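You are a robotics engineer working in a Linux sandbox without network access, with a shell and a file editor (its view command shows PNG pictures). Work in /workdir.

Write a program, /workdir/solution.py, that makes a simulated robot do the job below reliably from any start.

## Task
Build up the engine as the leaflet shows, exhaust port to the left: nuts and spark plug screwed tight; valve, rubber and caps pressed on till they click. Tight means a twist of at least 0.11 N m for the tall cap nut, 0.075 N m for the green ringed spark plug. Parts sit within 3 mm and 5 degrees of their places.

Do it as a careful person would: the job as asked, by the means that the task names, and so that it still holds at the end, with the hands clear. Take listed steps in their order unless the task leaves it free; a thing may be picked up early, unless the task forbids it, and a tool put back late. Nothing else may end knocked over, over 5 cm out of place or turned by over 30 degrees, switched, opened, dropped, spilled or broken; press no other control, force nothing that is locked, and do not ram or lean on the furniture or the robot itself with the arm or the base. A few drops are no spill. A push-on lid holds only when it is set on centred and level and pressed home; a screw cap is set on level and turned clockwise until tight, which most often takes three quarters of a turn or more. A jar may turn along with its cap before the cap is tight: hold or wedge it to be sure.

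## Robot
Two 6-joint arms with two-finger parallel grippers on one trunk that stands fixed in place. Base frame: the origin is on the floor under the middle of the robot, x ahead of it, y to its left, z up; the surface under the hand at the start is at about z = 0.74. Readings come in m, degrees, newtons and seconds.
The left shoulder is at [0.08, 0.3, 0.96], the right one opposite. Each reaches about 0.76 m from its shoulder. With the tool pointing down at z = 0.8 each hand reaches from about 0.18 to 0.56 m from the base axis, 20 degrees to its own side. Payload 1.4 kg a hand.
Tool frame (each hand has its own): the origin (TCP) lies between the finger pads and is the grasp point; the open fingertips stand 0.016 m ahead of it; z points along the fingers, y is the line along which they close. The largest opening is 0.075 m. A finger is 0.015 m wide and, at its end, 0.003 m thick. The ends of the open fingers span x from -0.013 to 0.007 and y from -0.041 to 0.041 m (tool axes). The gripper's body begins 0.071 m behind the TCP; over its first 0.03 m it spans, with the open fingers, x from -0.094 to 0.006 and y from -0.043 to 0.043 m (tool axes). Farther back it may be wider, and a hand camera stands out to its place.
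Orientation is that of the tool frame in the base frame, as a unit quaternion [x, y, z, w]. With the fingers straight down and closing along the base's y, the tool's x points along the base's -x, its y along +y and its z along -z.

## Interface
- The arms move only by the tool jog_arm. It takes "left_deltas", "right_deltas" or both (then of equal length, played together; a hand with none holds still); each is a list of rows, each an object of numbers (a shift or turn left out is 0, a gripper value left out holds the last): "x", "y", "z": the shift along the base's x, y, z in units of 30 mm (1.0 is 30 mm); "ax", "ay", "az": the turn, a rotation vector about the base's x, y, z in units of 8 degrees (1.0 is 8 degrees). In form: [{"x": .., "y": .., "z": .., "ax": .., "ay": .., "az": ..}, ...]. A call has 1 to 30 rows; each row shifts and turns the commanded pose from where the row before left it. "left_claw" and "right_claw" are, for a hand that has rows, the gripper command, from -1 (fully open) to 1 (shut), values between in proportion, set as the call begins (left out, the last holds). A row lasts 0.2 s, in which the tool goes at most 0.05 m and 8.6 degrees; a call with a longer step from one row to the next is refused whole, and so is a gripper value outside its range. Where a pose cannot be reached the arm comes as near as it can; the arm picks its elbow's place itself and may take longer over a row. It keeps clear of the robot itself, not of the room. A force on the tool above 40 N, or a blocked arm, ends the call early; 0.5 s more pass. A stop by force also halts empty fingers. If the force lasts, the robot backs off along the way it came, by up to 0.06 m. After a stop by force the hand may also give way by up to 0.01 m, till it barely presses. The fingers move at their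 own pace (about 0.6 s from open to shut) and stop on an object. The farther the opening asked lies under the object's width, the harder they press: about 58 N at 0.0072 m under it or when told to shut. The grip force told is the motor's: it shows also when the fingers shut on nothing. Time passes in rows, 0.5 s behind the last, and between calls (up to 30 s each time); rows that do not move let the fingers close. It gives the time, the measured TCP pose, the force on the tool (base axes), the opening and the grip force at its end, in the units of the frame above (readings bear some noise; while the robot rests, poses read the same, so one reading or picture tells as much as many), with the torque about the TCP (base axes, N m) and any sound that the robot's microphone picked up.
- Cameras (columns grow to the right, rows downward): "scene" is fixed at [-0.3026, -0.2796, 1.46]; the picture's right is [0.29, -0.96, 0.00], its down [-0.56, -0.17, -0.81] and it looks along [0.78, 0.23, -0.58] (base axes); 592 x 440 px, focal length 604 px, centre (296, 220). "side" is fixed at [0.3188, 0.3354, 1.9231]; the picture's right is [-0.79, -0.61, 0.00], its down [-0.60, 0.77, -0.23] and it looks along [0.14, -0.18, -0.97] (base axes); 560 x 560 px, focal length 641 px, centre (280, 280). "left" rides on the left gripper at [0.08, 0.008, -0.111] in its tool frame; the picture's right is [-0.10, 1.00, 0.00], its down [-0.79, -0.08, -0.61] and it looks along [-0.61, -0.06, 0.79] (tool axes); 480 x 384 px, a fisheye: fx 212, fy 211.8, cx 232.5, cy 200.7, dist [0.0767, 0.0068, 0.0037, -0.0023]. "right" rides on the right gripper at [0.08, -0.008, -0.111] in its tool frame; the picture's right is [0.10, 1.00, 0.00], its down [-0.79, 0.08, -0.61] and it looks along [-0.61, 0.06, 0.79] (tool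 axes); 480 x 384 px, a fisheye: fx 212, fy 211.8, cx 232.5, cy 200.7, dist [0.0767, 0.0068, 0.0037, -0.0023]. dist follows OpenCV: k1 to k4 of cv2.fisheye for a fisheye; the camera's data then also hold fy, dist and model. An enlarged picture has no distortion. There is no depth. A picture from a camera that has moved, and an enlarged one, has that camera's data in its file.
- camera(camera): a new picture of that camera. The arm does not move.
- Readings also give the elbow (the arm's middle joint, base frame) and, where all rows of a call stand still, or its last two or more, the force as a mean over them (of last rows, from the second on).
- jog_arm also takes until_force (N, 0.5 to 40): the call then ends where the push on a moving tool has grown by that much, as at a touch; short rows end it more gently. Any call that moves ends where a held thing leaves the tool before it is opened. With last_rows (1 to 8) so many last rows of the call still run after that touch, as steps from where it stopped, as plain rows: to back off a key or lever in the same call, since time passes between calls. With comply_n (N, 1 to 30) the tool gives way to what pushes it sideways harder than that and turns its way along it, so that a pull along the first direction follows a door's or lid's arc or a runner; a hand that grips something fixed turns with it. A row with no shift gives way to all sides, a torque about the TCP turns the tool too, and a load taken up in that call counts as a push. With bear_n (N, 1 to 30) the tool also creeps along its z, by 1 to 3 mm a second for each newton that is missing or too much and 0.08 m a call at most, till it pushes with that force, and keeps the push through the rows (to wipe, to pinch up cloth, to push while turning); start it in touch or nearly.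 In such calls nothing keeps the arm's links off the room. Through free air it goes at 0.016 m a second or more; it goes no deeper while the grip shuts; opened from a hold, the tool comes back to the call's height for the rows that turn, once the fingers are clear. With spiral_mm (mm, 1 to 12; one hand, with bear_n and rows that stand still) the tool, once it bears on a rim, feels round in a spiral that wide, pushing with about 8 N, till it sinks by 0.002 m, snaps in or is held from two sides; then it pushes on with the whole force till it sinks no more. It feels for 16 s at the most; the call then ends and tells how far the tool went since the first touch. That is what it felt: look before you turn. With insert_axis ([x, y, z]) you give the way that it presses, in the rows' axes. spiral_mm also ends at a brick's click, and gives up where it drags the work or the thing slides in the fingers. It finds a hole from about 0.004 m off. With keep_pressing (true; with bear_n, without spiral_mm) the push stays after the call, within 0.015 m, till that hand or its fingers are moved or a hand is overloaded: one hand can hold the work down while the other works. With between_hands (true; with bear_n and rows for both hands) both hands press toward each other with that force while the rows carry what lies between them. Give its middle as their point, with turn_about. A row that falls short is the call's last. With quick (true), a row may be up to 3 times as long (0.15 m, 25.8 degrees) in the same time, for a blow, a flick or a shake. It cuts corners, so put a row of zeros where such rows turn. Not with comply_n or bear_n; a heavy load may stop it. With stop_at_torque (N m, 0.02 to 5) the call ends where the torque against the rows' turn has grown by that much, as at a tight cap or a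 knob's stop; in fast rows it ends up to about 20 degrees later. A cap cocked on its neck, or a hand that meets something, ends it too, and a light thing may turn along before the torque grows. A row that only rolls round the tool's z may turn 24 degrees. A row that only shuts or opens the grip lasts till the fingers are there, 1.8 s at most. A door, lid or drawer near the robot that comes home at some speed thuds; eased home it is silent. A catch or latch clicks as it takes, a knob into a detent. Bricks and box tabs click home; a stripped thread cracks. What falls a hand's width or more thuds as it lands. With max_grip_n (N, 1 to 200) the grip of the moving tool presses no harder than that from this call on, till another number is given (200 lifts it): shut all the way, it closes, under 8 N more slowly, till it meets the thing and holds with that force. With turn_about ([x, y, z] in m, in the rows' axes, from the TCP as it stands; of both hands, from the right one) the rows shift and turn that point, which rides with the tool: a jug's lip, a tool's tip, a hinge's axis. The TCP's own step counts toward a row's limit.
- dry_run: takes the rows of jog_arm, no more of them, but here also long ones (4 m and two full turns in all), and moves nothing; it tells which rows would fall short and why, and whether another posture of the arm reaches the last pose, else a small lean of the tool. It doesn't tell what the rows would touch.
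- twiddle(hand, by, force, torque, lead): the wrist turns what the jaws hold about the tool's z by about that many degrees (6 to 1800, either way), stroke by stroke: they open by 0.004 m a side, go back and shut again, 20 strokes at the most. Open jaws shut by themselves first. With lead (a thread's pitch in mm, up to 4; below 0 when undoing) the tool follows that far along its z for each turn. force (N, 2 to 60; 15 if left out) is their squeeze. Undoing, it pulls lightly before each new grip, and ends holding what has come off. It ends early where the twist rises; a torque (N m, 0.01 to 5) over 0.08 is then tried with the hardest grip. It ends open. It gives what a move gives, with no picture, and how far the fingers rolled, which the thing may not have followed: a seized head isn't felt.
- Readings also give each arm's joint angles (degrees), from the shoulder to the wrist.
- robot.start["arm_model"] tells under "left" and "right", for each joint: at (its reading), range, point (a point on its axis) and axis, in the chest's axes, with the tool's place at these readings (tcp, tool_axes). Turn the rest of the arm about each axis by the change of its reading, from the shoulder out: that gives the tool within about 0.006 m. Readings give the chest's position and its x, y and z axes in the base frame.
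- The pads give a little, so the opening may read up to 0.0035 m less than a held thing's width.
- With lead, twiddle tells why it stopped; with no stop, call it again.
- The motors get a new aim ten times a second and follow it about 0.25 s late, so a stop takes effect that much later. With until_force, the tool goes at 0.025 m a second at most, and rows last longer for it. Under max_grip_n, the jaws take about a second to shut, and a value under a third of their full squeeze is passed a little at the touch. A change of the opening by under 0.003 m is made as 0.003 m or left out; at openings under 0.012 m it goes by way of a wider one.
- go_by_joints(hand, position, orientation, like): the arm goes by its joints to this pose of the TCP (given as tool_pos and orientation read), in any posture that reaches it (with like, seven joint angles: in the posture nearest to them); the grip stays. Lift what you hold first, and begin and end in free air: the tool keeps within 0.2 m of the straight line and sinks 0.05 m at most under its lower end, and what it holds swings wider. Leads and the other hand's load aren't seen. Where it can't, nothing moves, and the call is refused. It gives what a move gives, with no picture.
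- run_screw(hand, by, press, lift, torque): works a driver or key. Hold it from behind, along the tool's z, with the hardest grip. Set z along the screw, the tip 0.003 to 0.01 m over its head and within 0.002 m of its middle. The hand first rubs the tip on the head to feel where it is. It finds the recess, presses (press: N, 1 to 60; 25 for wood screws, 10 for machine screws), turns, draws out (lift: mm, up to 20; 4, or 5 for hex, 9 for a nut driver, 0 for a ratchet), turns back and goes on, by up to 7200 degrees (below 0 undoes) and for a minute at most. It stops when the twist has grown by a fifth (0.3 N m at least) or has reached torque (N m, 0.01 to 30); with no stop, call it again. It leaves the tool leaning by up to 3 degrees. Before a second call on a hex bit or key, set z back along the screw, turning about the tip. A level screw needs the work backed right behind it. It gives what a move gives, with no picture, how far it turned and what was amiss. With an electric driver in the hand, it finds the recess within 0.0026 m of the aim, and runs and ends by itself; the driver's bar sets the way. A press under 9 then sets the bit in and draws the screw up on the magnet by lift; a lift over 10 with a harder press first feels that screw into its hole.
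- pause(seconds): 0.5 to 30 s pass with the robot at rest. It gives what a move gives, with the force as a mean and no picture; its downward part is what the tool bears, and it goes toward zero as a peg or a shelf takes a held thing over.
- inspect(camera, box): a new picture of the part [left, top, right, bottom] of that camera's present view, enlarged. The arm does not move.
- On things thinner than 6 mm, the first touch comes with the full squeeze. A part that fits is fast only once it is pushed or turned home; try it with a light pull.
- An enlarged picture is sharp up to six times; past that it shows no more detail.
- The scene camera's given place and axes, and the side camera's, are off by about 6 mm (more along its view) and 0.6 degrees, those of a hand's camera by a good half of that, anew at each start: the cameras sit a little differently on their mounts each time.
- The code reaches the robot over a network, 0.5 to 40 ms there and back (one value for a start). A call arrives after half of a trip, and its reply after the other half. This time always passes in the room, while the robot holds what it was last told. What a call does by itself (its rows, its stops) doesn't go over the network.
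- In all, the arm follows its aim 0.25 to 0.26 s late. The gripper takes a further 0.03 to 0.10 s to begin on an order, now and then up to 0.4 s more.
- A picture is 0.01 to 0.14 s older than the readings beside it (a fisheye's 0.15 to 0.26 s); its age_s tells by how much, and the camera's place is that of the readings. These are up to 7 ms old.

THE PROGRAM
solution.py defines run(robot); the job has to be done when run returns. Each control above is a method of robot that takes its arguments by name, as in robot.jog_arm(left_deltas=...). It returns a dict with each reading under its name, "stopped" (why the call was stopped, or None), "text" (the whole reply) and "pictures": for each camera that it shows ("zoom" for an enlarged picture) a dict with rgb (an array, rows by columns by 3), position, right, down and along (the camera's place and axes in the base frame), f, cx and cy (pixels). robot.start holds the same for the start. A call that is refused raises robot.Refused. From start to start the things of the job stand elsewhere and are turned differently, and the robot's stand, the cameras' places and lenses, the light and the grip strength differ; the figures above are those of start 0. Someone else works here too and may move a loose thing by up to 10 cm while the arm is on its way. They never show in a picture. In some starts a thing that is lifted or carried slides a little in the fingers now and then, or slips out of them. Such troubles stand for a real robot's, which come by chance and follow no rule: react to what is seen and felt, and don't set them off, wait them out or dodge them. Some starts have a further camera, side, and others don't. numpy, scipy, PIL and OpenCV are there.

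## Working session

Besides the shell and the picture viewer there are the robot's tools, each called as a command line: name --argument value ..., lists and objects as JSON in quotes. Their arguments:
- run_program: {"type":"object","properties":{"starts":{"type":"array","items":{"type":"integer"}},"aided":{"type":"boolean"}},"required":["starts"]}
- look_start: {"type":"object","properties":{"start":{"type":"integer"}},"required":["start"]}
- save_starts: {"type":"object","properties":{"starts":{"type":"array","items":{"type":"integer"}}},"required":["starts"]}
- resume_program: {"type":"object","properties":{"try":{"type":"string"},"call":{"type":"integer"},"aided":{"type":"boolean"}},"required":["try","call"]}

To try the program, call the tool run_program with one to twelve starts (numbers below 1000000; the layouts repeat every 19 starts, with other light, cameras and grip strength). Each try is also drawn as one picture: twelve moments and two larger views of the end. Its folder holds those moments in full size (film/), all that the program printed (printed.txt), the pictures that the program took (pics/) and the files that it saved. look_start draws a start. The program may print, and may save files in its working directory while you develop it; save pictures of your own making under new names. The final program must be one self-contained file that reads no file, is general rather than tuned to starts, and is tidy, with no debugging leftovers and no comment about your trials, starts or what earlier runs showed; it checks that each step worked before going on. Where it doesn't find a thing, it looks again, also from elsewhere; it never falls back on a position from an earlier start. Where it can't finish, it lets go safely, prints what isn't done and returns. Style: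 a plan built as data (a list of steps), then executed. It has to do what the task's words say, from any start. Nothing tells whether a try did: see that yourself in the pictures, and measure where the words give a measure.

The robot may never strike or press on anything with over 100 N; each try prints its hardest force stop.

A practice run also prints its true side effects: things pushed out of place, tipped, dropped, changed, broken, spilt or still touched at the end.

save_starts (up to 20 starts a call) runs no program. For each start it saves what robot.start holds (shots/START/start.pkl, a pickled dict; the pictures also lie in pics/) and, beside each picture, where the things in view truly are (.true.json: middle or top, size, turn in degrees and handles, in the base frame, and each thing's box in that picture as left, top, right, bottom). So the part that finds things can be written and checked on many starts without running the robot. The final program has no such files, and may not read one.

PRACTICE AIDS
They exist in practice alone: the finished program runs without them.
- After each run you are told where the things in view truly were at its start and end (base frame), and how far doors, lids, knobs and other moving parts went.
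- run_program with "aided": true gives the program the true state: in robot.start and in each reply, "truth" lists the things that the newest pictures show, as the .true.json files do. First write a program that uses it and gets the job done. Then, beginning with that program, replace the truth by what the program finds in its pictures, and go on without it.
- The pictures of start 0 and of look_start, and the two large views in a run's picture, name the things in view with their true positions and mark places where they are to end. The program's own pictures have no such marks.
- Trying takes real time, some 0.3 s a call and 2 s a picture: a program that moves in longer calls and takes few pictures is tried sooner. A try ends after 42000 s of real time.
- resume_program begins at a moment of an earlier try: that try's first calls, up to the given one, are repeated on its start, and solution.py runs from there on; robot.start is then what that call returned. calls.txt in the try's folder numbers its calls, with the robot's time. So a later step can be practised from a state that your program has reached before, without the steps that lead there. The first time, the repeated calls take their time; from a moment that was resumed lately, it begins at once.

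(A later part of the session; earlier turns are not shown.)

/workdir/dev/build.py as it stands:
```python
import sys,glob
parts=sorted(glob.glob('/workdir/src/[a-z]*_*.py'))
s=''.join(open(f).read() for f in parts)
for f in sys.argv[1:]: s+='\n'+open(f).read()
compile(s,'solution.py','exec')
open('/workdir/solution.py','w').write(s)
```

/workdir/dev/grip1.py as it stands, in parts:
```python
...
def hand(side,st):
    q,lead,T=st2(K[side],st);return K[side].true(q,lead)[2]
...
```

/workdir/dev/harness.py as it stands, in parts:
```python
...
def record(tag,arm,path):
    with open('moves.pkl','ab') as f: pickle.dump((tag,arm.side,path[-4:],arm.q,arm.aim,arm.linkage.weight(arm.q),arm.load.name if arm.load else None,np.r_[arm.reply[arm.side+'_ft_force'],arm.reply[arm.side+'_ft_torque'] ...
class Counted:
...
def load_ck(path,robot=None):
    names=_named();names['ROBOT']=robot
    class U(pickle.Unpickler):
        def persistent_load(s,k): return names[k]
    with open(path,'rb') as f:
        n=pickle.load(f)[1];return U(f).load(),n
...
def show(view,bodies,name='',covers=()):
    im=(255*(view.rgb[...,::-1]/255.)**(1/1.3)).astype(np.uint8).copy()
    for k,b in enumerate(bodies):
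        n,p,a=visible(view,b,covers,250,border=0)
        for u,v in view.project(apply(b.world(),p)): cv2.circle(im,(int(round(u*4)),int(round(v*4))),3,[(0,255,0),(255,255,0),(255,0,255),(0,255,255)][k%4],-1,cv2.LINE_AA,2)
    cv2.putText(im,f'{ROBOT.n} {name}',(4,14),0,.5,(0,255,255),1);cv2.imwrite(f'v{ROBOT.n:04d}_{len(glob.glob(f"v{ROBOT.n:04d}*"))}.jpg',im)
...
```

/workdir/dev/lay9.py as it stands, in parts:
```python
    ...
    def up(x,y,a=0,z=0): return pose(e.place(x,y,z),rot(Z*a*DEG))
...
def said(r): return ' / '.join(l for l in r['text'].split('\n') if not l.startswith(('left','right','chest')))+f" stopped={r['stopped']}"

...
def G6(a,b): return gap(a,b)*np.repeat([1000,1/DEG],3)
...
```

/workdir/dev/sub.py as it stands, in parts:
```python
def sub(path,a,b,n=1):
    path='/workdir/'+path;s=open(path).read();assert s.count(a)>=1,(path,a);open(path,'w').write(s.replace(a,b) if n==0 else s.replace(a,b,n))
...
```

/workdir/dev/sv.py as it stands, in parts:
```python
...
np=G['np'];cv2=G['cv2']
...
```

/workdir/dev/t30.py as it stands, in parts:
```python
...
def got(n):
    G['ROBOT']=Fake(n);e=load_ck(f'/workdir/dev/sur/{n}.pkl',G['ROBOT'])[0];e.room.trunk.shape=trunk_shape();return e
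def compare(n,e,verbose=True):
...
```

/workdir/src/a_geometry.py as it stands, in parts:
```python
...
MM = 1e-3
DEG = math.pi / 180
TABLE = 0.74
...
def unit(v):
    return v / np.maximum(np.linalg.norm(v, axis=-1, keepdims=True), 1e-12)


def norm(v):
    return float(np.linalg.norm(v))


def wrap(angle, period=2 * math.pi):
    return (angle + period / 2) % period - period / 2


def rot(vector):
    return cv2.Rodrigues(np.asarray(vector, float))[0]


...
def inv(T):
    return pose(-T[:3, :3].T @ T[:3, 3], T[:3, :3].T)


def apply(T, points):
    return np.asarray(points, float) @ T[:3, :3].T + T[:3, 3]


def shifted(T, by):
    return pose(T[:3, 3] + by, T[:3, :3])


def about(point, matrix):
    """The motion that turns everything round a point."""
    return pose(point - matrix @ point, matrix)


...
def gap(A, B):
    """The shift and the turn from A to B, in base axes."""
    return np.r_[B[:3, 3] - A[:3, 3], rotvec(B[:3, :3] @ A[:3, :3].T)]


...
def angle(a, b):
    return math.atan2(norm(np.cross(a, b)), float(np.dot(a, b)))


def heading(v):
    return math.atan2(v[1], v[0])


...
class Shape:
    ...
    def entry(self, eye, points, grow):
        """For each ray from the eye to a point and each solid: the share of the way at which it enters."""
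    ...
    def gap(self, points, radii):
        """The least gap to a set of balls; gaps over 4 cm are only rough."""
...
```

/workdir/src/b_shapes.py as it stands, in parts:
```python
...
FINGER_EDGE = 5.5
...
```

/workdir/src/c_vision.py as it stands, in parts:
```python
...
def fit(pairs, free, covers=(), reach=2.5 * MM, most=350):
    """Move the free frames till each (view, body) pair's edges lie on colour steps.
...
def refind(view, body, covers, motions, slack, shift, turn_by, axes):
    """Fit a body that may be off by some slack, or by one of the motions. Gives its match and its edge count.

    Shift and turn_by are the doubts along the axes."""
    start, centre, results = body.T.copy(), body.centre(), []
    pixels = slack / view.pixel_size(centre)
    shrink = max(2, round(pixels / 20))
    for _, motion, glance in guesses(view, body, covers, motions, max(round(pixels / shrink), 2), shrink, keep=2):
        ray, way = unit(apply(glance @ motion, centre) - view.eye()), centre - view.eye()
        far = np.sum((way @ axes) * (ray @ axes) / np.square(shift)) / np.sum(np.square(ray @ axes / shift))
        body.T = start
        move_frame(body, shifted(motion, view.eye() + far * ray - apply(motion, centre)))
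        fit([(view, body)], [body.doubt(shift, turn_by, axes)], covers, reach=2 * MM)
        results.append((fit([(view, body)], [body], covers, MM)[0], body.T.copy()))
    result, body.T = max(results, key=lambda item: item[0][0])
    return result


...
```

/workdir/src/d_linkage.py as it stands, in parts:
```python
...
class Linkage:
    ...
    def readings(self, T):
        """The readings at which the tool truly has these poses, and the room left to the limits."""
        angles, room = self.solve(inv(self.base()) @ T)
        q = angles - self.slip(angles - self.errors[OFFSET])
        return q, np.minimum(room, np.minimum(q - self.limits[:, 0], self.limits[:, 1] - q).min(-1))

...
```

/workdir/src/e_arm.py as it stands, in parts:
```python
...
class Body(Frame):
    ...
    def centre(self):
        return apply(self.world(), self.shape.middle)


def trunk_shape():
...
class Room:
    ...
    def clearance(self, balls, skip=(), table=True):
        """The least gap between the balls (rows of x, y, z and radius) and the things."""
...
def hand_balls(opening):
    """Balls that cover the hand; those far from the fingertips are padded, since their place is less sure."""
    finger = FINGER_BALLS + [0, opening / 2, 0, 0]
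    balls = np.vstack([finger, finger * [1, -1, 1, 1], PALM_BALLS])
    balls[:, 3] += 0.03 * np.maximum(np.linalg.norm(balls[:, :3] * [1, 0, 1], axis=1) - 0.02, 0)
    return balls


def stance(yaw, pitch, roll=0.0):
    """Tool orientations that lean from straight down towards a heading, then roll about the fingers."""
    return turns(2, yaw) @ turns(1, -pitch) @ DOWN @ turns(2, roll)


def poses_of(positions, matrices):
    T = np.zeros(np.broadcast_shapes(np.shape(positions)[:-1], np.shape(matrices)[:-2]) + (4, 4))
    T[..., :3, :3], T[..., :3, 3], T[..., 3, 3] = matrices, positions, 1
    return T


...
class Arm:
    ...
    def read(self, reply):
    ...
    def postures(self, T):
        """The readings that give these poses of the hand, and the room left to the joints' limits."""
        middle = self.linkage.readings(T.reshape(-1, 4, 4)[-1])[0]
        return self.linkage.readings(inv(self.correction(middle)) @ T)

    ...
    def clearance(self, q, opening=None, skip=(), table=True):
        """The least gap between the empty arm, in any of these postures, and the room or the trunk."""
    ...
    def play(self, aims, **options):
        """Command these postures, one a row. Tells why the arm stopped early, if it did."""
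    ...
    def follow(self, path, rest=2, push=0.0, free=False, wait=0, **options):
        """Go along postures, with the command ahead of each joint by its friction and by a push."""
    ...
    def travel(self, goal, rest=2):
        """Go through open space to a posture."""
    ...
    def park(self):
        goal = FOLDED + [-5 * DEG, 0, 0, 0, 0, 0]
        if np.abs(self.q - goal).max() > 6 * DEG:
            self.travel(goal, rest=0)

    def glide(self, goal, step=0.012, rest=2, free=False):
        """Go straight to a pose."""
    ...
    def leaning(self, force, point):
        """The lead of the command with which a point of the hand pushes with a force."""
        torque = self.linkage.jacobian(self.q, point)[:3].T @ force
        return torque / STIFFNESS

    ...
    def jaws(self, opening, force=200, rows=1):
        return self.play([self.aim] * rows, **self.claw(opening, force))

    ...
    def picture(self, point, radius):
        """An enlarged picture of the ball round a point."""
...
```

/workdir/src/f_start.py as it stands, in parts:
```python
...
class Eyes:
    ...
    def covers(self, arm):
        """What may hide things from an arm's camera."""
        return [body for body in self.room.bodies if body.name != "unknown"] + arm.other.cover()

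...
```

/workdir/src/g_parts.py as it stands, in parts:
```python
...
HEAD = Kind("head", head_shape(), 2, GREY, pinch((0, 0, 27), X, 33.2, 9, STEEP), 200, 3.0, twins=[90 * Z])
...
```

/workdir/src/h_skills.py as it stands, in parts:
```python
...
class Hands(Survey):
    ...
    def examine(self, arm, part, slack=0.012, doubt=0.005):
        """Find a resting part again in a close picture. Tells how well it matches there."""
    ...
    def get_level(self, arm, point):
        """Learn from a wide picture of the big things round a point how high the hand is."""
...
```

View /tmp/a.png

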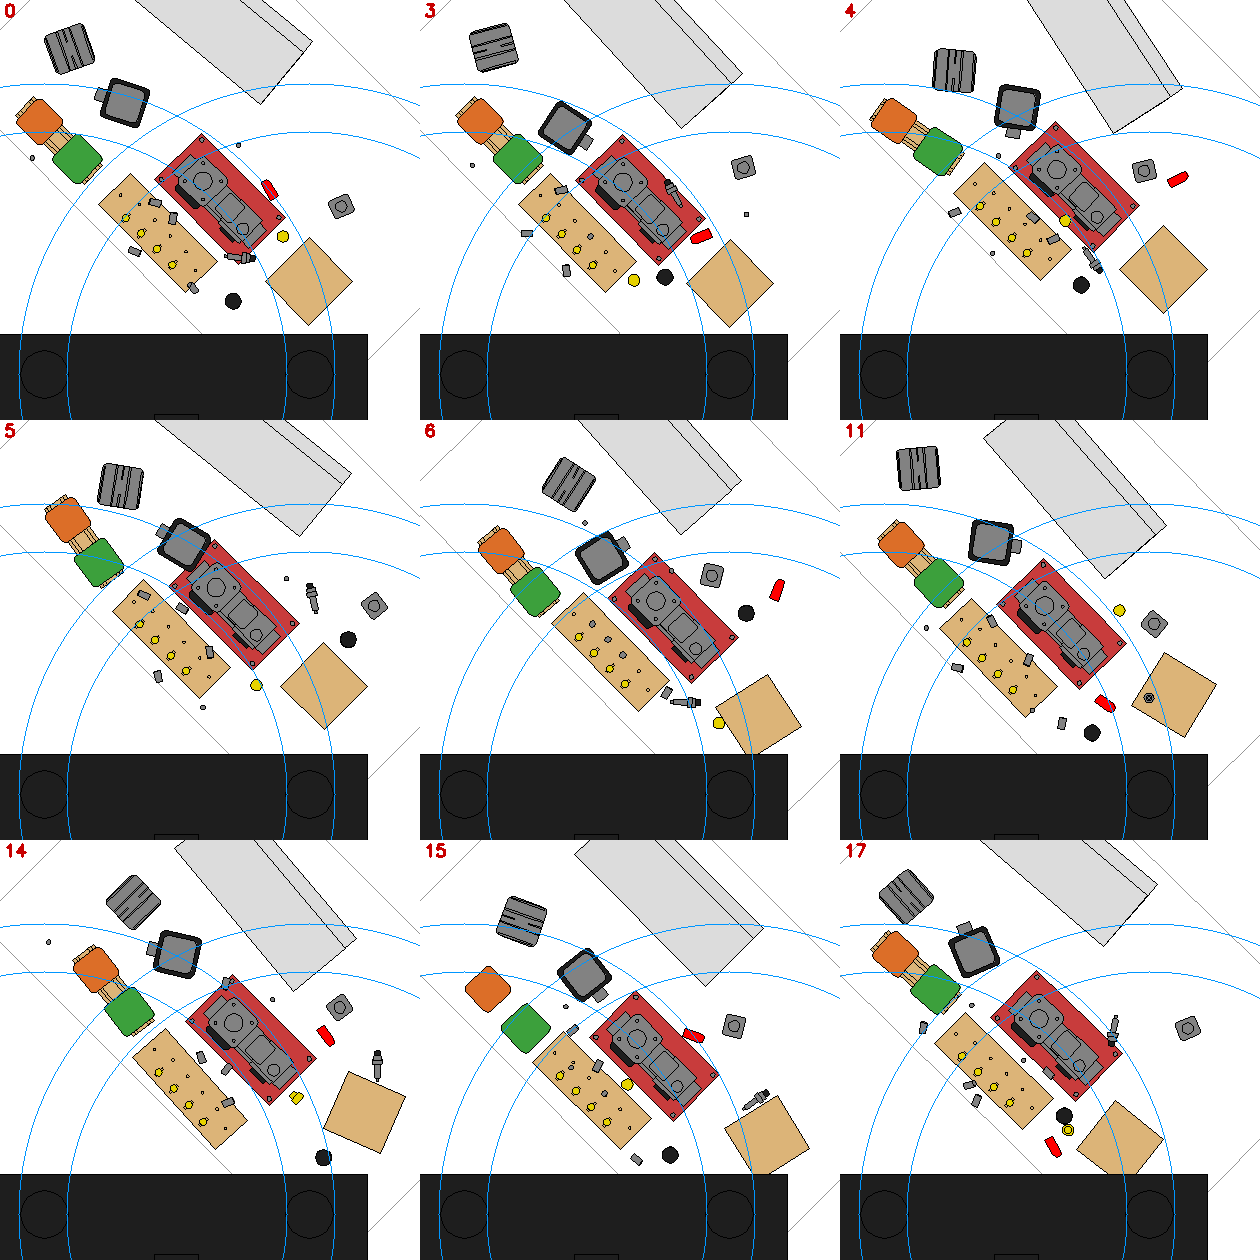

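```bash
cd /workdir/dev; cat > drag1.py <<'E'
def tops(part):
    """Points on the upper side of a resting part, and how much the height varies round each."""
    step = max(part.shape.radius / 17, 1.2 * MM)
    count = int(part.shape.radius / step) + 1
    steps = np.arange(-count, count + 1) * step
    grid = part.centre() * [1, 1, 0] + np.stack(np.broadcast_arrays(steps, steps[:, None], TABLE), -1)
    eye, back = part.centre() + 3 * Z, inv(part.T)
    share = part.shape.entry(apply(back, eye), apply(back, grid.reshape(-1, 3)), 0).min(0).reshape(grid.shape[:2])
    grid[..., 2] += np.maximum(1 - share, 0) * (eye[2] - TABLE)
    height = grid[..., 2].astype(np.float32)
    rough = cv2.dilate(height, np.ones((3, 3))) - cv2.erode(height, np.ones((3, 3)))
    keep = share < 1
    return grid[keep], rough[keep]

def fingertips(points, outward):
    yaw, pitch, roll = (a.ravel() for a in np.meshgrid(outward + np.arange(-45, 46, 15) * DEG, np.arange(0, 73, 6) * DEG, np.arange(-90, 91, 30) * DEG))
    R = stance(yaw, pitch, roll)
    tip = np.sign(-R[:, 2, :2].round(2)) * [FINGER_EDGE, 2.8]
    tip = np.c_[tip, np.full(len(R), 16)] * MM
    return poses_of(points[:, None] - np.einsum("nij,nj->ni", R, tip), R[None]), pitch + 0.3 * np.abs(roll)

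def touch(e,arm,part,want):
    pts,rough=tops(part);pts=pts[rough<2*MM];pts=pts[np.argsort(np.linalg.norm((pts-want)[:,:2],axis=1))[:60:3]]
    P,c=fingertips(pts+2*MM*Z,heading(part.centre()-arm.linkage.foot));c=c+np.linalg.norm((pts-want)[:,:2],axis=1)[:,None]/.02
    idx=np.repeat(np.arange(len(pts)),P.shape[1]);P=P.reshape(-1,4,4);c=c.ravel()
    ex=HEAD.extremes;b=hand_balls(0.0);low=(P[:,2,:3]@b[::2,:3].T-b[::2,3]).min(1)+P[:,2,3]-TABLE
    ok=low>4*MM;P,c,idx=P[ok],c[ok],idx[ok]
    q,room=arm.linkage.readings(P);up=arm.linkage.readings(poses_of(P[:,:3,3]+.03*Z,P[:,:3,:3]));room=np.minimum(room,up[1]);c=c+2*np.exp(-np.maximum(room,0)/(8*DEG))
    print('cands',(room>2*DEG).sum())
    for k in np.argsort(c):
        if room[k]>2*DEG and arm.clearance(np.linspace(q[k],up[0][k],3),0.0)>0:
            print('touch',apply(inv(part.T),pts[idx[k]])*1000,'lean',angle(P[k,:3,2],-Z)/DEG,'y',P[k,2,1],'room',room[k]/DEG,'r',norm((pts[idx[k]]-arm.linkage.foot)[:2]));return P[k],pts[idx[k]]
    return None,None
E
cat > exp22.py <<'E'
exec(open('/workdir/dev/drag1.py').read())
def script(robot,e):
    global STATE
    n=int(os.getcwd().split('start')[-1])%19
    e=STATE=load_ck(f'/workdir/dev/sur/{n}.pkl',ROBOT)[0];e.__class__=Hands;e.room.trunk.shape=trunk_shape()
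    for a in e.arms: a.read(robot.start)
    e.fixtures=[b for b in e.room.bodies if b.name in("board","rack","block")]
    part=[b for b in e.found if b.kind is HEAD][0];arm=e.arms[0];arm.other.park();arm.jaws(0,10,rows=3)
    for kind,F,dist in (('pull',5,.03),('pull',10,.03),('side',8,.03),('yaw',8,0)):
        inward=unit((arm.linkage.foot-part.centre())*[1,1,0]);left=np.cross(inward,Z)
        T,p=touch(e,arm,part,part.centre()+inward*.04)
        if T is None: print('no touch');return
        arm.travel(arm.postures(shifted(T,.03*Z))[0],rest=3);e.get_level(arm,part.centre());s=part.T.copy();e.examine(arm,part,.015)
        T=part.T@inv(s)@T;p=apply(part.T@inv(s),p);s=part.T.copy()
        arm.glide(shifted(T,-2*MM*Z),step=.006);h0=arm.hand.T.copy()
        way=inward if kind=='pull' else left
        path=[shifted(about(p,rot(Z*k/10*30*DEG*(kind=='yaw')))@T,way*dist*k/10-2*MM*Z) for k in range(11)]
        sh=np.minimum(np.arange(11)/2+.4,1)[:,None]
        print(arm.follow(arm.postures(np.array(path))[0],rest=2,push=sh*arm.leaning(-F*Z+.5*F*way*(dist>0),p)),said(arm.reply),F_(arm))
        d=gap(h0,arm.hand.T);show(arm.picture(part.centre(),.09),[part],'dragged')
        arm.play([arm.q]*2);arm.glide(shifted(arm.hand.T,.03*Z),step=.008,rest=3)
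        part.T=shifted(s,d[:3]*[.5,.5,0]);view=arm.picture(part.centre(),.1)
        m=refind(view,part,e.covers(arm),[about(part.centre(),rot(Z*a*DEG)) for a in range(-48,49,6)],.03,np.array([.005,.005,.0015]),(1.5*DEG,1.5*DEG,8*DEG),np.eye(3));show(view,[part],'after')
        print(kind,F,'hand',d*np.repeat([1000,1/DEG],3),'part',G6(s,part.T),m)
def F_(arm): return np.array(arm.reply[arm.side+'_ft_force'])
E
python3 build.py harness.py lay9.py exp22.py; grep CK ../runs/048_start3/log.txt
```

```text
CK call 44 t 47 cpu 4 bearings
CK call 98 t 91 cpu 6 scanned
```

resume_program --try "048_start0" --call 100

```text
start 0: the program ran to its end; ended at 140 s after 38 calls; force stops 0; side effects: none; picture: runs/051_start0/film.png
truly, at the start (base frame, m): base gasket middle [0.546, 0.226, 0.755], turned -135.0 degrees; copper head gasket middle [0.631, 0.312, 0.755], turned -135.0 degrees; finned barrel middle [0.677, 0.128, 0.777], turned -108.0 degrees; cylinder head middle [0.797, 0.244, 0.756], turned -70.0 degrees; hollow dowel middle [0.549, 0.329, 0.748], turned 131.0 degrees; hollow dowel middle [0.577, -0.137, 0.748], turned -74.0 degrees; thick washer middle [0.412, 0.118, 0.756], turned -135.0 degrees; thick washer middle [0.377, 0.083, 0.756], turned -135.0 degrees; thick washer middle [0.342, 0.047, 0.756], turned -135.0 degrees; thick washer middle [0.306, 0.012, 0.756], turned -135.0 degrees; tall cap nut middle [0.446, 0.052, 0.754], turned 167.0 degrees; tall cap nut middle [0.337, 0.097, 0.747], turned -22.0 degrees; tall cap nut middle [0.412, 0.011, 0.754], turned 81.0 degrees; tall cap nut middle [0.253, -0.034, 0.752], turned -47.0 degrees; green ringed spark plug middle [0.323, -0.139, 0.757], turned -135.0 degrees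; plug cap middle [0.477, -0.206, 0.75], turned 31.0 degrees
truly, at the end (base frame, m): base gasket middle [0.546, 0.226, 0.755], turned -135.0 degrees; copper head gasket middle [0.631, 0.312, 0.755], turned -135.0 degrees; finned barrel middle [0.689, 0.123, 0.777], turned -107.0 degrees; cylinder head middle [0.797, 0.244, 0.756], turned -70.0 degrees; hollow dowel middle [0.549, 0.329, 0.748], turned 131.0 degrees; hollow dowel middle [0.577, -0.137, 0.748], turned -74.0 degrees; thick washer middle [0.412, 0.118, 0.756], turned -135.0 degrees; thick washer middle [0.377, 0.083, 0.756], turned -135.0 degrees; thick washer middle [0.342, 0.047, 0.756], turned -135.0 degrees; thick washer middle [0.306, 0.012, 0.756], turned -135.0 degrees; tall cap nut middle [0.446, 0.052, 0.754], turned 167.0 degrees; tall cap nut middle [0.337, 0.097, 0.747], turned -22.0 degrees; tall cap nut middle [0.412, 0.011, 0.754], turned 81.0 degrees; tall cap nut middle [0.253, -0.034, 0.752], turned -47.0 degrees; green ringed spark plug middle [0.323, -0.139, 0.757], turned -135.0 degrees; plug cap middle [0.477, -0.206, 0.75], turned 31.0 degrees
examine head 0.33 [  2.65 -10.13  -0.26] [  0.47   0.99 -14.41]
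None t: 137.1 / stops so far: 1 stopped=None [-10.1   3.5   8.1]
yaw 8 hand [-11.69  -4.29 -17.03   2.75   3.85  28.94] part [ -6.85 -25.08  -7.03  -1.67   0.66 -14.79] (0.4966187430393712, 37)
```

```bash
cd /workdir/runs/051_start0; cut -c1-220 log.txt; cat ../../dev/mont.py | head -20; ls v*.jpg | head -20
```

```text
resumed /workdir/runs/048_start0/ck_89.7_100.pkl 89.8 [-0.2  0.   0.  -0.1 -0.2  0. ]
cands 1191
touch [22.13 39.73 12.  ] lean 59.99999999999999 y -0.7499999999999999 room 30.70276595364552 r 0.6935917131606282
level [[0.]
 [0.]] [0. 0. 0.] [0. 0. 0.]
examine head 0.61 [-6.42 -1.99 -3.17] [-0.28  1.16 -0.28]
None t: 105.0 stopped=None [10.9  0.2 -2.1]
pull 5 hand [-40.24  -1.4  -16.96   0.06   2.64  -0.43] part [-3.06  1.46  3.02  2.02 -1.84  3.61] (0.6935340406598787, 350)
cands 1481
touch [22.85 35.02 12.  ] lean 54.0 y -0.40450849718747367 room 18.807597989116303 r 0.687758566448213
level [[0. 0.]
 [0. 0.]] [0. 0. 0.] [0. 0. 0.]
examine head 0.56 [ 4.86  1.76 -1.36] [ 0.76 -0.66  0.03]
stopped in row 14 (left hand): the arm was blocked (hand on something outside); the commanded pose is now the measured one t: 116.0 / stops so far: 1 / stopped in row 14 (left hand): the arm was blocked (hand on somethin
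pull 10 hand [-39.64   3.31 -14.8    0.22   2.41  -0.01] part [-14.13   4.48   2.08   1.67  -1.1    6.83] (0.4362536676866102, 350)
cands 1953
touch [23.52 34.04 12.  ] lean 54.0 y -0.40450849718747367 room 29.789050050937817 r 0.6734349249143262
level [[0.5 0. ]
 [8.  0. ]] [-0.08  1.28  2.7 ] [ 0.1   0.04 -0.02]
examine head 0.39 [ 4.13 -8.33 -3.32] [ -0.59  -1.5  -10.64]
None t: 126.9 / stops so far: 1 stopped=None [-10.   -5.8   7.5]
side 8 hand [-11.5    8.98 -14.19  -1.25   3.35  -2.48] part [2.66 3.78 1.42 0.4  2.37 5.18] (0.44529479166094704, 350)
cands 1903
touch [26.37 31.64 11.99] lean 54.0 y -0.40450849718747367 room 27.440648035555668 r 0.6765776961371085
level [[0.81 0.  ]
 [6.   0.  ]] [0.56 0.33 1.46] [ 0.04  0.01 -0.02]
examine head 0.33 [  2.65 -10.13  -0.26] [  0.47   0.99 -14.41]
None t: 137.1 / stops so far: 1 stopped=None [-10.1   3.5   8.1]
yaw 8 hand [-11.69  -4.29 -17.03   2.75   3.85  28.94] part [ -6.85 -25.08  -7.03  -1.67   0.66 -14.79] (0.4966187430393712, 37)
import sys,cv2,numpy as np
def mont(ims,cols,out='/tmp/a.png',scale=1,gain=1):
    ims=[cv2.imread(i) if isinstance(i,str) else i for i in ims]
    h=max(i.shape[0] for i in ims);w=max(i.shape[1] for i in ims)
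    W=np.zeros((h*((len(ims)+cols-1)//cols),w*cols,3),np.uint8)
    for k,i in enumerate(ims):
        if i.ndim==2: i=cv2.cvtColor(i,cv2.COLOR_GRAY2BGR)
        W[k//cols*h:k//cols*h+i.shape[0],k%cols*w:k%cols*w+i.shape[1]]=i
    if gain!=1: W=(255*(W/255.)**(1/gain)).astype(np.uint8)
    if scale!=1: W=cv2.resize(W,None,fx=scale,fy=scale,interpolation=cv2.INTER_AREA if scale<1 else cv2.INTER_CUBIC)
    cv2.imwrite(out,W)
if __name__=='__main__':
    mont(sys.argv[3:],int(sys.argv[1]),scale=float(sys.argv[2]),gain=1.3)
v0103_0.jpg
v0104_0.jpg
v0107_0.jpg
v0110_0.jpg
v0112_0.jpg
v0113_0.jpg
v0116_0.jpg
v0119_0.jpg
v0122_0.jpg
v0123_0.jpg
v0126_0.jpg
v0129_0.jpg
v0131_0.jpg
v0132_0.jpg
v0135_0.jpg
v0138_0.jpg
```

```bash
cd /workdir/runs/051_start0; python3 ../../dev/mont.py 4 0.66 v0103_0.jpg v0104_0.jpg v0107_0.jpg v0110_0.jpg v0113_0.jpg v0116_0.jpg v0119_0.jpg v0126_0.jpg
```

```text
(no output)
```

View /tmp/a.png

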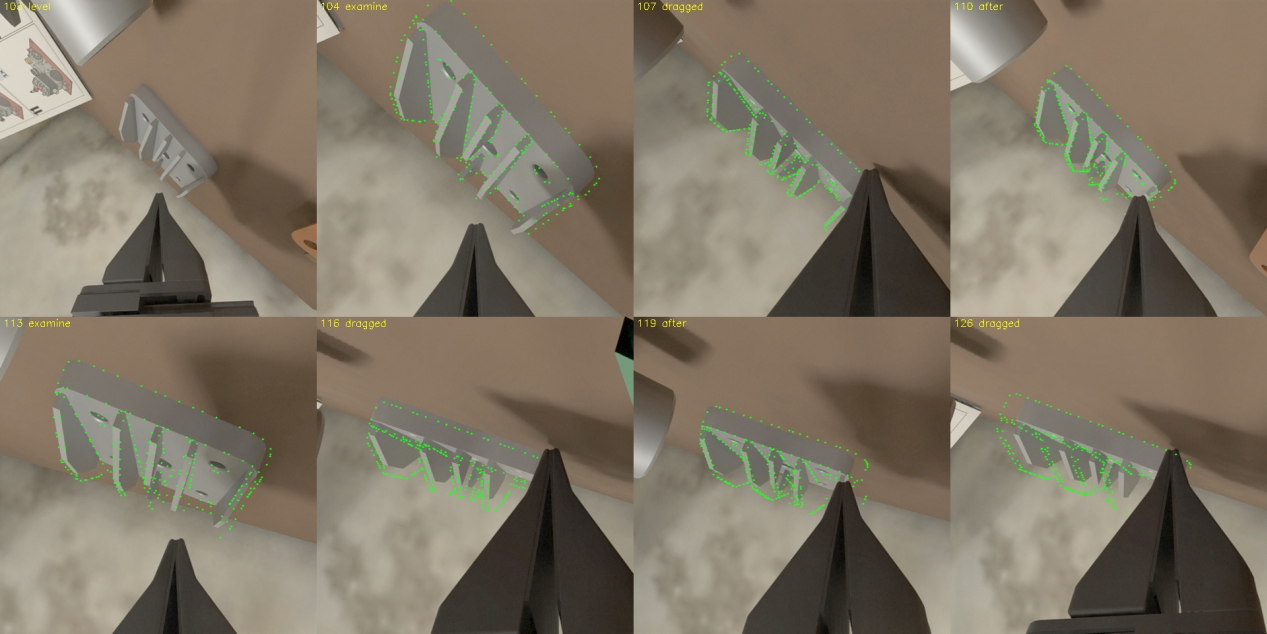

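```bash
cd /workdir/dev; cat sub.py; python3 - <<'E'
from sub import *
sub('c_vision',"covers, reach=2 * MM)\n        results.append((fit","covers, reach=2 * MM + body.shape.radius / 14)\n        fit([(view, body)], [body], covers, 2 * MM)\n        results.append((fit")
E
cat > exp22.py <<'E'
exec(open('/workdir/dev/drag1.py').read())
def script(robot,e):
    global STATE
    n=int(os.getcwd().split('start')[-1])%19
    e=STATE=load_ck(f'/workdir/dev/sur/{n}.pkl',ROBOT)[0];e.__class__=Hands;e.room.trunk.shape=trunk_shape()
    for a in e.arms: a.read(robot.start)
    e.fixtures=[b for b in e.room.bodies if b.name in("board","rack","block")]
    part=[b for b in e.found if b.kind is HEAD][0];arm=e.arms[0];arm.other.park();arm.jaws(0,10,rows=3)
    for kind,F,dist in (('pull',4,.02),('pull',8,.02),('side',8,.02),('yaw',8,0)):
        inward=unit((arm.linkage.foot-part.centre())*[1,1,0]);left=np.cross(inward,Z)
        T,p=touch(e,arm,part,part.centre()+inward*.028)
        if T is None: print('no touch');return
        s=part.T.copy()
        arm.travel(arm.postures(shifted(T,.08*Z+.02*inward))[0],rest=3);e.examine(arm,part,.015)
        arm.glide(shifted(part.T@inv(s)@T,.03*Z),rest=3);e.examine(arm,part,.008)
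        T=part.T@inv(s)@T;p=apply(part.T@inv(s),p);s=part.T.copy()
        arm.glide(shifted(T,-3*MM*Z),step=.006);h0=arm.hand.T.copy();show(arm.picture(part.centre(),.07),[part],'down');print('down',G6(T,h0))
        way=inward if kind=='pull' else left
        arm.play([arm.q+arm.leaning(-F*Z,p)*k for k in(.5,1,1)]);print('pressed',G6(T,arm.hand.T));show(arm.picture(part.centre(),.07),[part],'pressed')
        path=[shifted(about(p,rot(Z*k/10*30*DEG*(kind=='yaw')))@T,way*dist*k/10-2*MM*Z) for k in range(11)]
        print(arm.follow(arm.postures(np.array(path))[0],rest=2,push=arm.leaning(-F*Z+.3*F*way*(dist>0),p)),said(arm.reply),F_(arm))
        d=gap(h0,arm.hand.T);show(arm.picture(part.centre(),.09),[part],'dragged')
        arm.play([arm.q]*2);arm.glide(shifted(arm.hand.T,.06*Z),step=.008,rest=3)
        part.T=shifted(s,d[:3]*[.5,.5,0]);view=arm.picture(part.centre(),.1)
        m=refind(view,part,e.covers(arm),[about(part.centre(),rot(Z*a*DEG)) for a in range(-48,49,6)],.03,np.array([.005,.005,.0015]),(1.5*DEG,1.5*DEG,8*DEG),np.eye(3));show(view,[part],'after')
        print(kind,F,'hand',d*np.repeat([1000,1/DEG],3),'part',G6(s,part.T),m)
def F_(arm): return np.array(arm.reply[arm.side+'_ft_force'])
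E
sed -i 's/\[:60:3\]/[:10]/' drag1.py; python3 build.py harness.py lay9.py exp22.py
```

```text
def sub(path,a,b,n=1):
    path='/workdir/'+path;s=open(path).read();assert s.count(a)>=1,(path,a);open(path,'w').write(s.replace(a,b) if n==0 else s.replace(a,b,n))
def cut(path,a,b,new):
    path='/workdir/'+path;s=open(path).read();i=s.index(a);j=s.index(b,i+1) if b else len(s);open(path,'w').write(s[:i]+new+s[j:])Traceback (most recent call last):
  File "<stdin>", line 2, in <module>
  File "/workdir/dev/sub.py", line 2, in sub
    path='/workdir/'+path;s=open(path).read();assert s.count(a)>=1,(path,a);open(path,'w').write(s.replace(a,b) if n==0 else s.replace(a,b,n))
                            ~~~~^^^^^^
FileNotFoundError: [Errno 2] No such file or directory: '/workdir/c_vision'
```

resume_program --try "048_start0" --call 100

```text
start 0: the program ran to its end; ended at 160 s after 55 calls; force stops 0; side effects: none; picture: runs/052_start0/film.png
truly, at the start (base frame, m): base gasket middle [0.546, 0.226, 0.755], turned -135.0 degrees; copper head gasket middle [0.631, 0.312, 0.755], turned -135.0 degrees; finned barrel middle [0.677, 0.128, 0.777], turned -108.0 degrees; cylinder head middle [0.797, 0.244, 0.756], turned -70.0 degrees; hollow dowel middle [0.549, 0.329, 0.748], turned 131.0 degrees; hollow dowel middle [0.577, -0.137, 0.748], turned -74.0 degrees; thick washer middle [0.412, 0.118, 0.756], turned -135.0 degrees; thick washer middle [0.377, 0.083, 0.756], turned -135.0 degrees; thick washer middle [0.342, 0.047, 0.756], turned -135.0 degrees; thick washer middle [0.306, 0.012, 0.756], turned -135.0 degrees; tall cap nut middle [0.446, 0.052, 0.754], turned 167.0 degrees; tall cap nut middle [0.337, 0.097, 0.747], turned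 -22.0 degrees; tall cap nut middle [0.412, 0.011, 0.754], turned 81.0 degrees; tall cap nut middle [0.253, -0.034, 0.752], turned -47.0 degrees; green ringed spark plug middle [0.323, -0.139, 0.757], turned -135.0 degrees; plug cap middle [0.477, -0.206, 0.75], turned 31.0 degrees
truly, at the end (base frame, m): base gasket middle [0.546, 0.226, 0.755], turned -135.0 degrees; copper head gasket middle [0.631, 0.312, 0.755], turned -135.0 degrees; finned barrel middle [0.71, 0.093, 0.777], turned -132.0 degrees; cylinder head middle [0.796, 0.246, 0.756], turned -75.0 degrees; hollow dowel middle [0.549, 0.329, 0.748], turned 131.0 degrees; hollow dowel middle [0.577, -0.137, 0.748], turned -74.0 degrees; thick washer middle [0.412, 0.118, 0.756], turned -135.0 degrees; thick washer middle [0.377, 0.083, 0.756], turned -135.0 degrees; thick washer middle [0.342, 0.047, 0.756], turned -135.0 degrees; thick washer middle [0.306, 0.012, 0.756], turned -135.0 degrees; tall cap nut middle [0.446, 0.052, 0.754], turned 167.0 degrees; tall cap nut middle [0.337, 0.097, 0.747], turned -22.0 degrees; tall cap nut middle [0.412, 0.011, 0.754], turned 81.0 degrees; tall cap nut middle [0.253, -0.034, 0.752], turned -47.0 degrees; green ringed spark plug middle [0.323, -0.139, 0.757], turned -135.0 degrees; plug cap middle [0.477, -0.206, 0.75], turned 31.0 degrees
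o far: 6 / stopped in row 14 (left hand): the arm was blocked (hand on something outside); the commanded pose is now the measured one stopped=stopped in row 14 (left hand): the arm was blocked (hand on something outside); the commanded pose is now the measured one [-1.6  0.1  1.6]
yaw 8 hand [-0.52 -4.81 -3.93  0.78  0.26 29.85] part [-1.63  2.33  0.65  1.16 -0.05 -0.76] (0.9002682258444858, 229)
```

```bash
cd /workdir/runs/052_start0; cut -c1-220 log.txt; python3 ../../dev/mont.py 4 0.66 $(ls v*.jpg | head -12)
```

```text
resumed /workdir/runs/048_start0/ck_89.7_100.pkl 89.8 [-0.1  0.   0.   0.1 -0.2 -0.2]
cands 560
touch [21.87 27.91 12.  ] lean 59.99999999999999 y -0.7499999999999999 room 22.098639138920817 r 0.7045196773733128
examine head 0.73 [-1.36 -1.15 -4.25] [ 0.1   0.52 -0.1 ]
examine head 0.75 [ 1.84 -0.32 -1.03] [-0.08 -0.15 -0.11]
down [ 0.33  3.28  0.93  0.04 -0.24 -0.05]
pressed [ 0.38  3.4   1.33 -0.07 -0.23  0.13]
None t: 108.6 stopped=None [10.4  0.1 -0.6]
pull 4 hand [-20.97  -0.9   -1.99  -0.22  -0.11   0.01] part [-0.4   2.97  0.78 -0.07 -0.02  0.55] (0.8317499775871661, 350)
cands 492
touch [22.03 27.76 12.  ] lean 59.99999999999999 y -0.7499999999999999 room 21.64071852333048 r 0.704601597213983
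examine head 0.76 [-0.14 -0.49 -0.35] [ 0.16  0.04 -0.27]
examine head 0.75 [-0.24 -0.61 -0.46] [-0.09 -0.01 -0.12]
down [ 1.03  1.36  0.01  0.02 -0.08  0.03]
pressed [ 0.4   1.32 -1.19  0.02  0.17  0.03]
stopped in row 15 (left hand): the arm was blocked (hand on something outside); the commanded pose is now the measured one t: 124.0 / stops so far: 2 / stopped in row 15 (left hand): the arm was blocked (hand on somethin
pull 8 hand [-20.49  -0.31  -1.41   0.09  -0.07  -0.02] part [-0.75  0.95  0.45  0.22  0.02 -0.04] (0.8432612499077465, 350)
cands 526
touch [21.8  27.93 12.  ] lean 59.99999999999999 y -0.7499999999999999 room 22.45063433415073 r 0.7035045641379237
examine head 0.75 [ 0.9  -1.31  0.11] [-0.1  -0.03 -0.17]
examine head 0.75 [-0.93 -0.58 -0.81] [-0.11  0.1  -0.14]
down [ 0.93  1.4  -0.73  0.12 -0.01  0.01]
pressed [ 0.5   1.34 -1.27  0.12  0.13  0.  ]
stopped in row 15 (left hand): the arm was blocked (hand on something outside); the commanded pose is now the measured one t: 140.1 / stops so far: 4 / stopped in row 15 (left hand): the arm was blocked (hand on somethin
side 8 hand [ 0.17  4.2  -1.22 -0.48  0.24 -2.3 ] part [ 0.09  1.86 -0.02 -0.22  0.01 -4.13] (0.7896986573175739, 350)
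cands 551
touch [22.23 24.94 12.  ] lean 59.99999999999999 y -0.7499999999999999 room 19.404831888592888 r 0.7070810755998708
examine head 0.75 [-1.14  0.37 -0.61] [0.2  0.07 0.14]
examine head 0.74 [ 0.87 -0.72  0.76] [-0.21 -0.07 -0.01]
down [ 1.47  3.63  1.64  0.03 -0.22  0.46]
pressed [ 0.97  3.5   0.95  0.02 -0.05  0.45]
stopped in row 14 (left hand): the arm was blocked (hand on something outside); the commanded pose is now the measured one t: 156.1 / stops so far: 6 / stopped in row 14 (left hand): the arm was blocked (hand on somethin
yaw 8 hand [-0.52 -4.81 -3.93  0.78  0.26 29.85] part [-1.63  2.33  0.65  1.16 -0.05 -0.76] (0.9002682258444858, 229)
```

View /tmp/a.png

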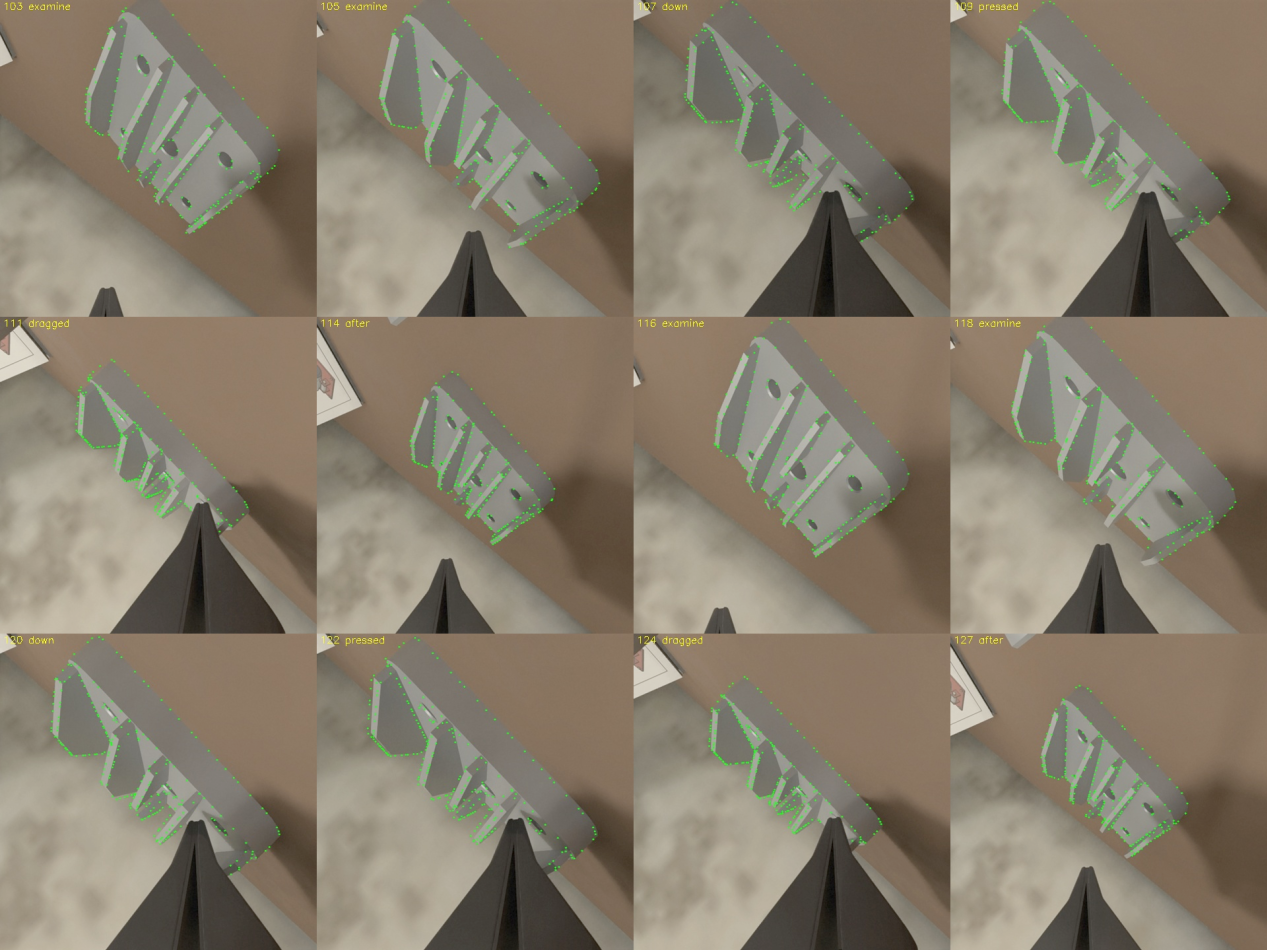

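```bash
cd /workdir/dev; python3 - <<'E'
from sub import *
sub('src/c_vision.py',"covers, reach=2 * MM)\n        results.append((fit","covers, reach=2 * MM + body.shape.radius / 20)\n        results.append((fit")
E
cat > t47.py <<'E'
exec(open('t30.py').read())
e=got(0);a=e.arms[0];b=hand_balls(.012)
for z in (2,14,25):
  for dyaw in (0,20,40,60):
    out=[]
    for roll in (0,15,30,45,60,90):
        best=(0,0)
        for sg in (1,-1):
          for lean in range(0,90,2):
            R=stance(dyaw*DEG,lean*DEG,sg*roll*DEG);low=(b[:,:3]-[0,0,.016])@R[2]-b[:,3];tipl=low[b[:,2]>.0].min()
            if low[b[:,2]<-.03].min()-tipl+z*MM<2*MM: continue
            r=np.arange(.45,.8,.002);P=poses_of(a.linkage.foot*[1,1,0]+np.outer(r,X)+(TABLE+z*MM-tipl)*Z-R@[0,0,.016],R[None])
            ok=a.linkage.readings(P)[1]>2*DEG
            if ok.any() and r[ok].max()>best[0]: best=(r[ok].max(),lean,R[2,1])
        out.append('%d:%.3f/%d/%.0f'%(roll,best[0],best[1],math.asin(abs(best[2]))/DEG))
    print('z',z,'yaw',dyaw,*out)
for n in (0,3,4,5,6,11,14,15,17):
    e=got(n);p=[x for x in e.found if x.kind is HEAD][0];d=p.centre()-e.arms[0].linkage.foot;print(n,'r %.3f'%norm(d[:2]),'fin %.0f'%(wrap(heading(p.T[:3,1])-heading(d),math.pi)/DEG),end='; ')
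E
python3 t47.py
```

```text
z 2 yaw 0 0:0.688/48/0 15:0.696/50/11 30:0.710/54/24 45:0.724/58/37 60:0.744/66/52 90:0.746/64/64
z 2 yaw 20 0:0.678/48/0 15:0.690/50/11 30:0.708/54/24 45:0.726/58/37 60:0.748/66/52 90:0.752/64/64
z 2 yaw 40 0:0.648/48/0 15:0.664/50/11 30:0.684/54/24 45:0.702/58/37 60:0.724/66/52 90:0.728/64/64
z 2 yaw 60 0:0.600/48/0 15:0.614/50/11 30:0.632/54/24 45:0.648/58/37 60:0.666/66/52 90:0.574/64/64
z 14 yaw 0 0:0.708/54/0 15:0.708/54/12 30:0.722/58/25 45:0.740/64/39 60:0.752/70/54 90:0.754/70/70
z 14 yaw 20 0:0.698/54/0 15:0.702/54/12 30:0.720/58/25 45:0.740/64/39 60:0.754/70/54 90:0.760/70/70
z 14 yaw 40 0:0.666/54/0 15:0.674/54/12 30:0.694/58/25 45:0.716/64/39 60:0.730/70/54 90:0.738/72/72
z 14 yaw 60 0:0.608/54/0 15:0.620/54/12 30:0.638/58/25 45:0.658/64/39 60:0.672/70/54 90:0.582/72/72
z 25 yaw 0 0:0.720/58/0 15:0.722/58/13 30:0.734/62/26 45:0.748/68/41 60:0.758/74/56 90:0.758/72/72
z 25 yaw 20 0:0.710/58/0 15:0.714/58/13 30:0.732/62/26 45:0.750/68/41 60:0.760/74/56 90:0.764/72/72
z 25 yaw 40 0:0.676/58/0 15:0.684/58/13 30:0.704/62/26 45:0.724/68/41 60:0.736/74/56 90:0.740/72/72
z 25 yaw 60 0:0.614/58/0 15:0.626/58/13 30:0.644/62/26 45:0.664/68/41 60:0.680/74/56 90:0.592/78/78
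0 r 0.739 fin 24; 3 r 0.742 fin -70; 4 r 0.705 fin 8; 5 r 0.718 fin 5; 6 r 0.740 fin -14; 11 r 0.742 fin 11; 14 r 0.735 fin -30; 15 r 0.676 fin 82; 17 r 0.720 fin 46; 
```

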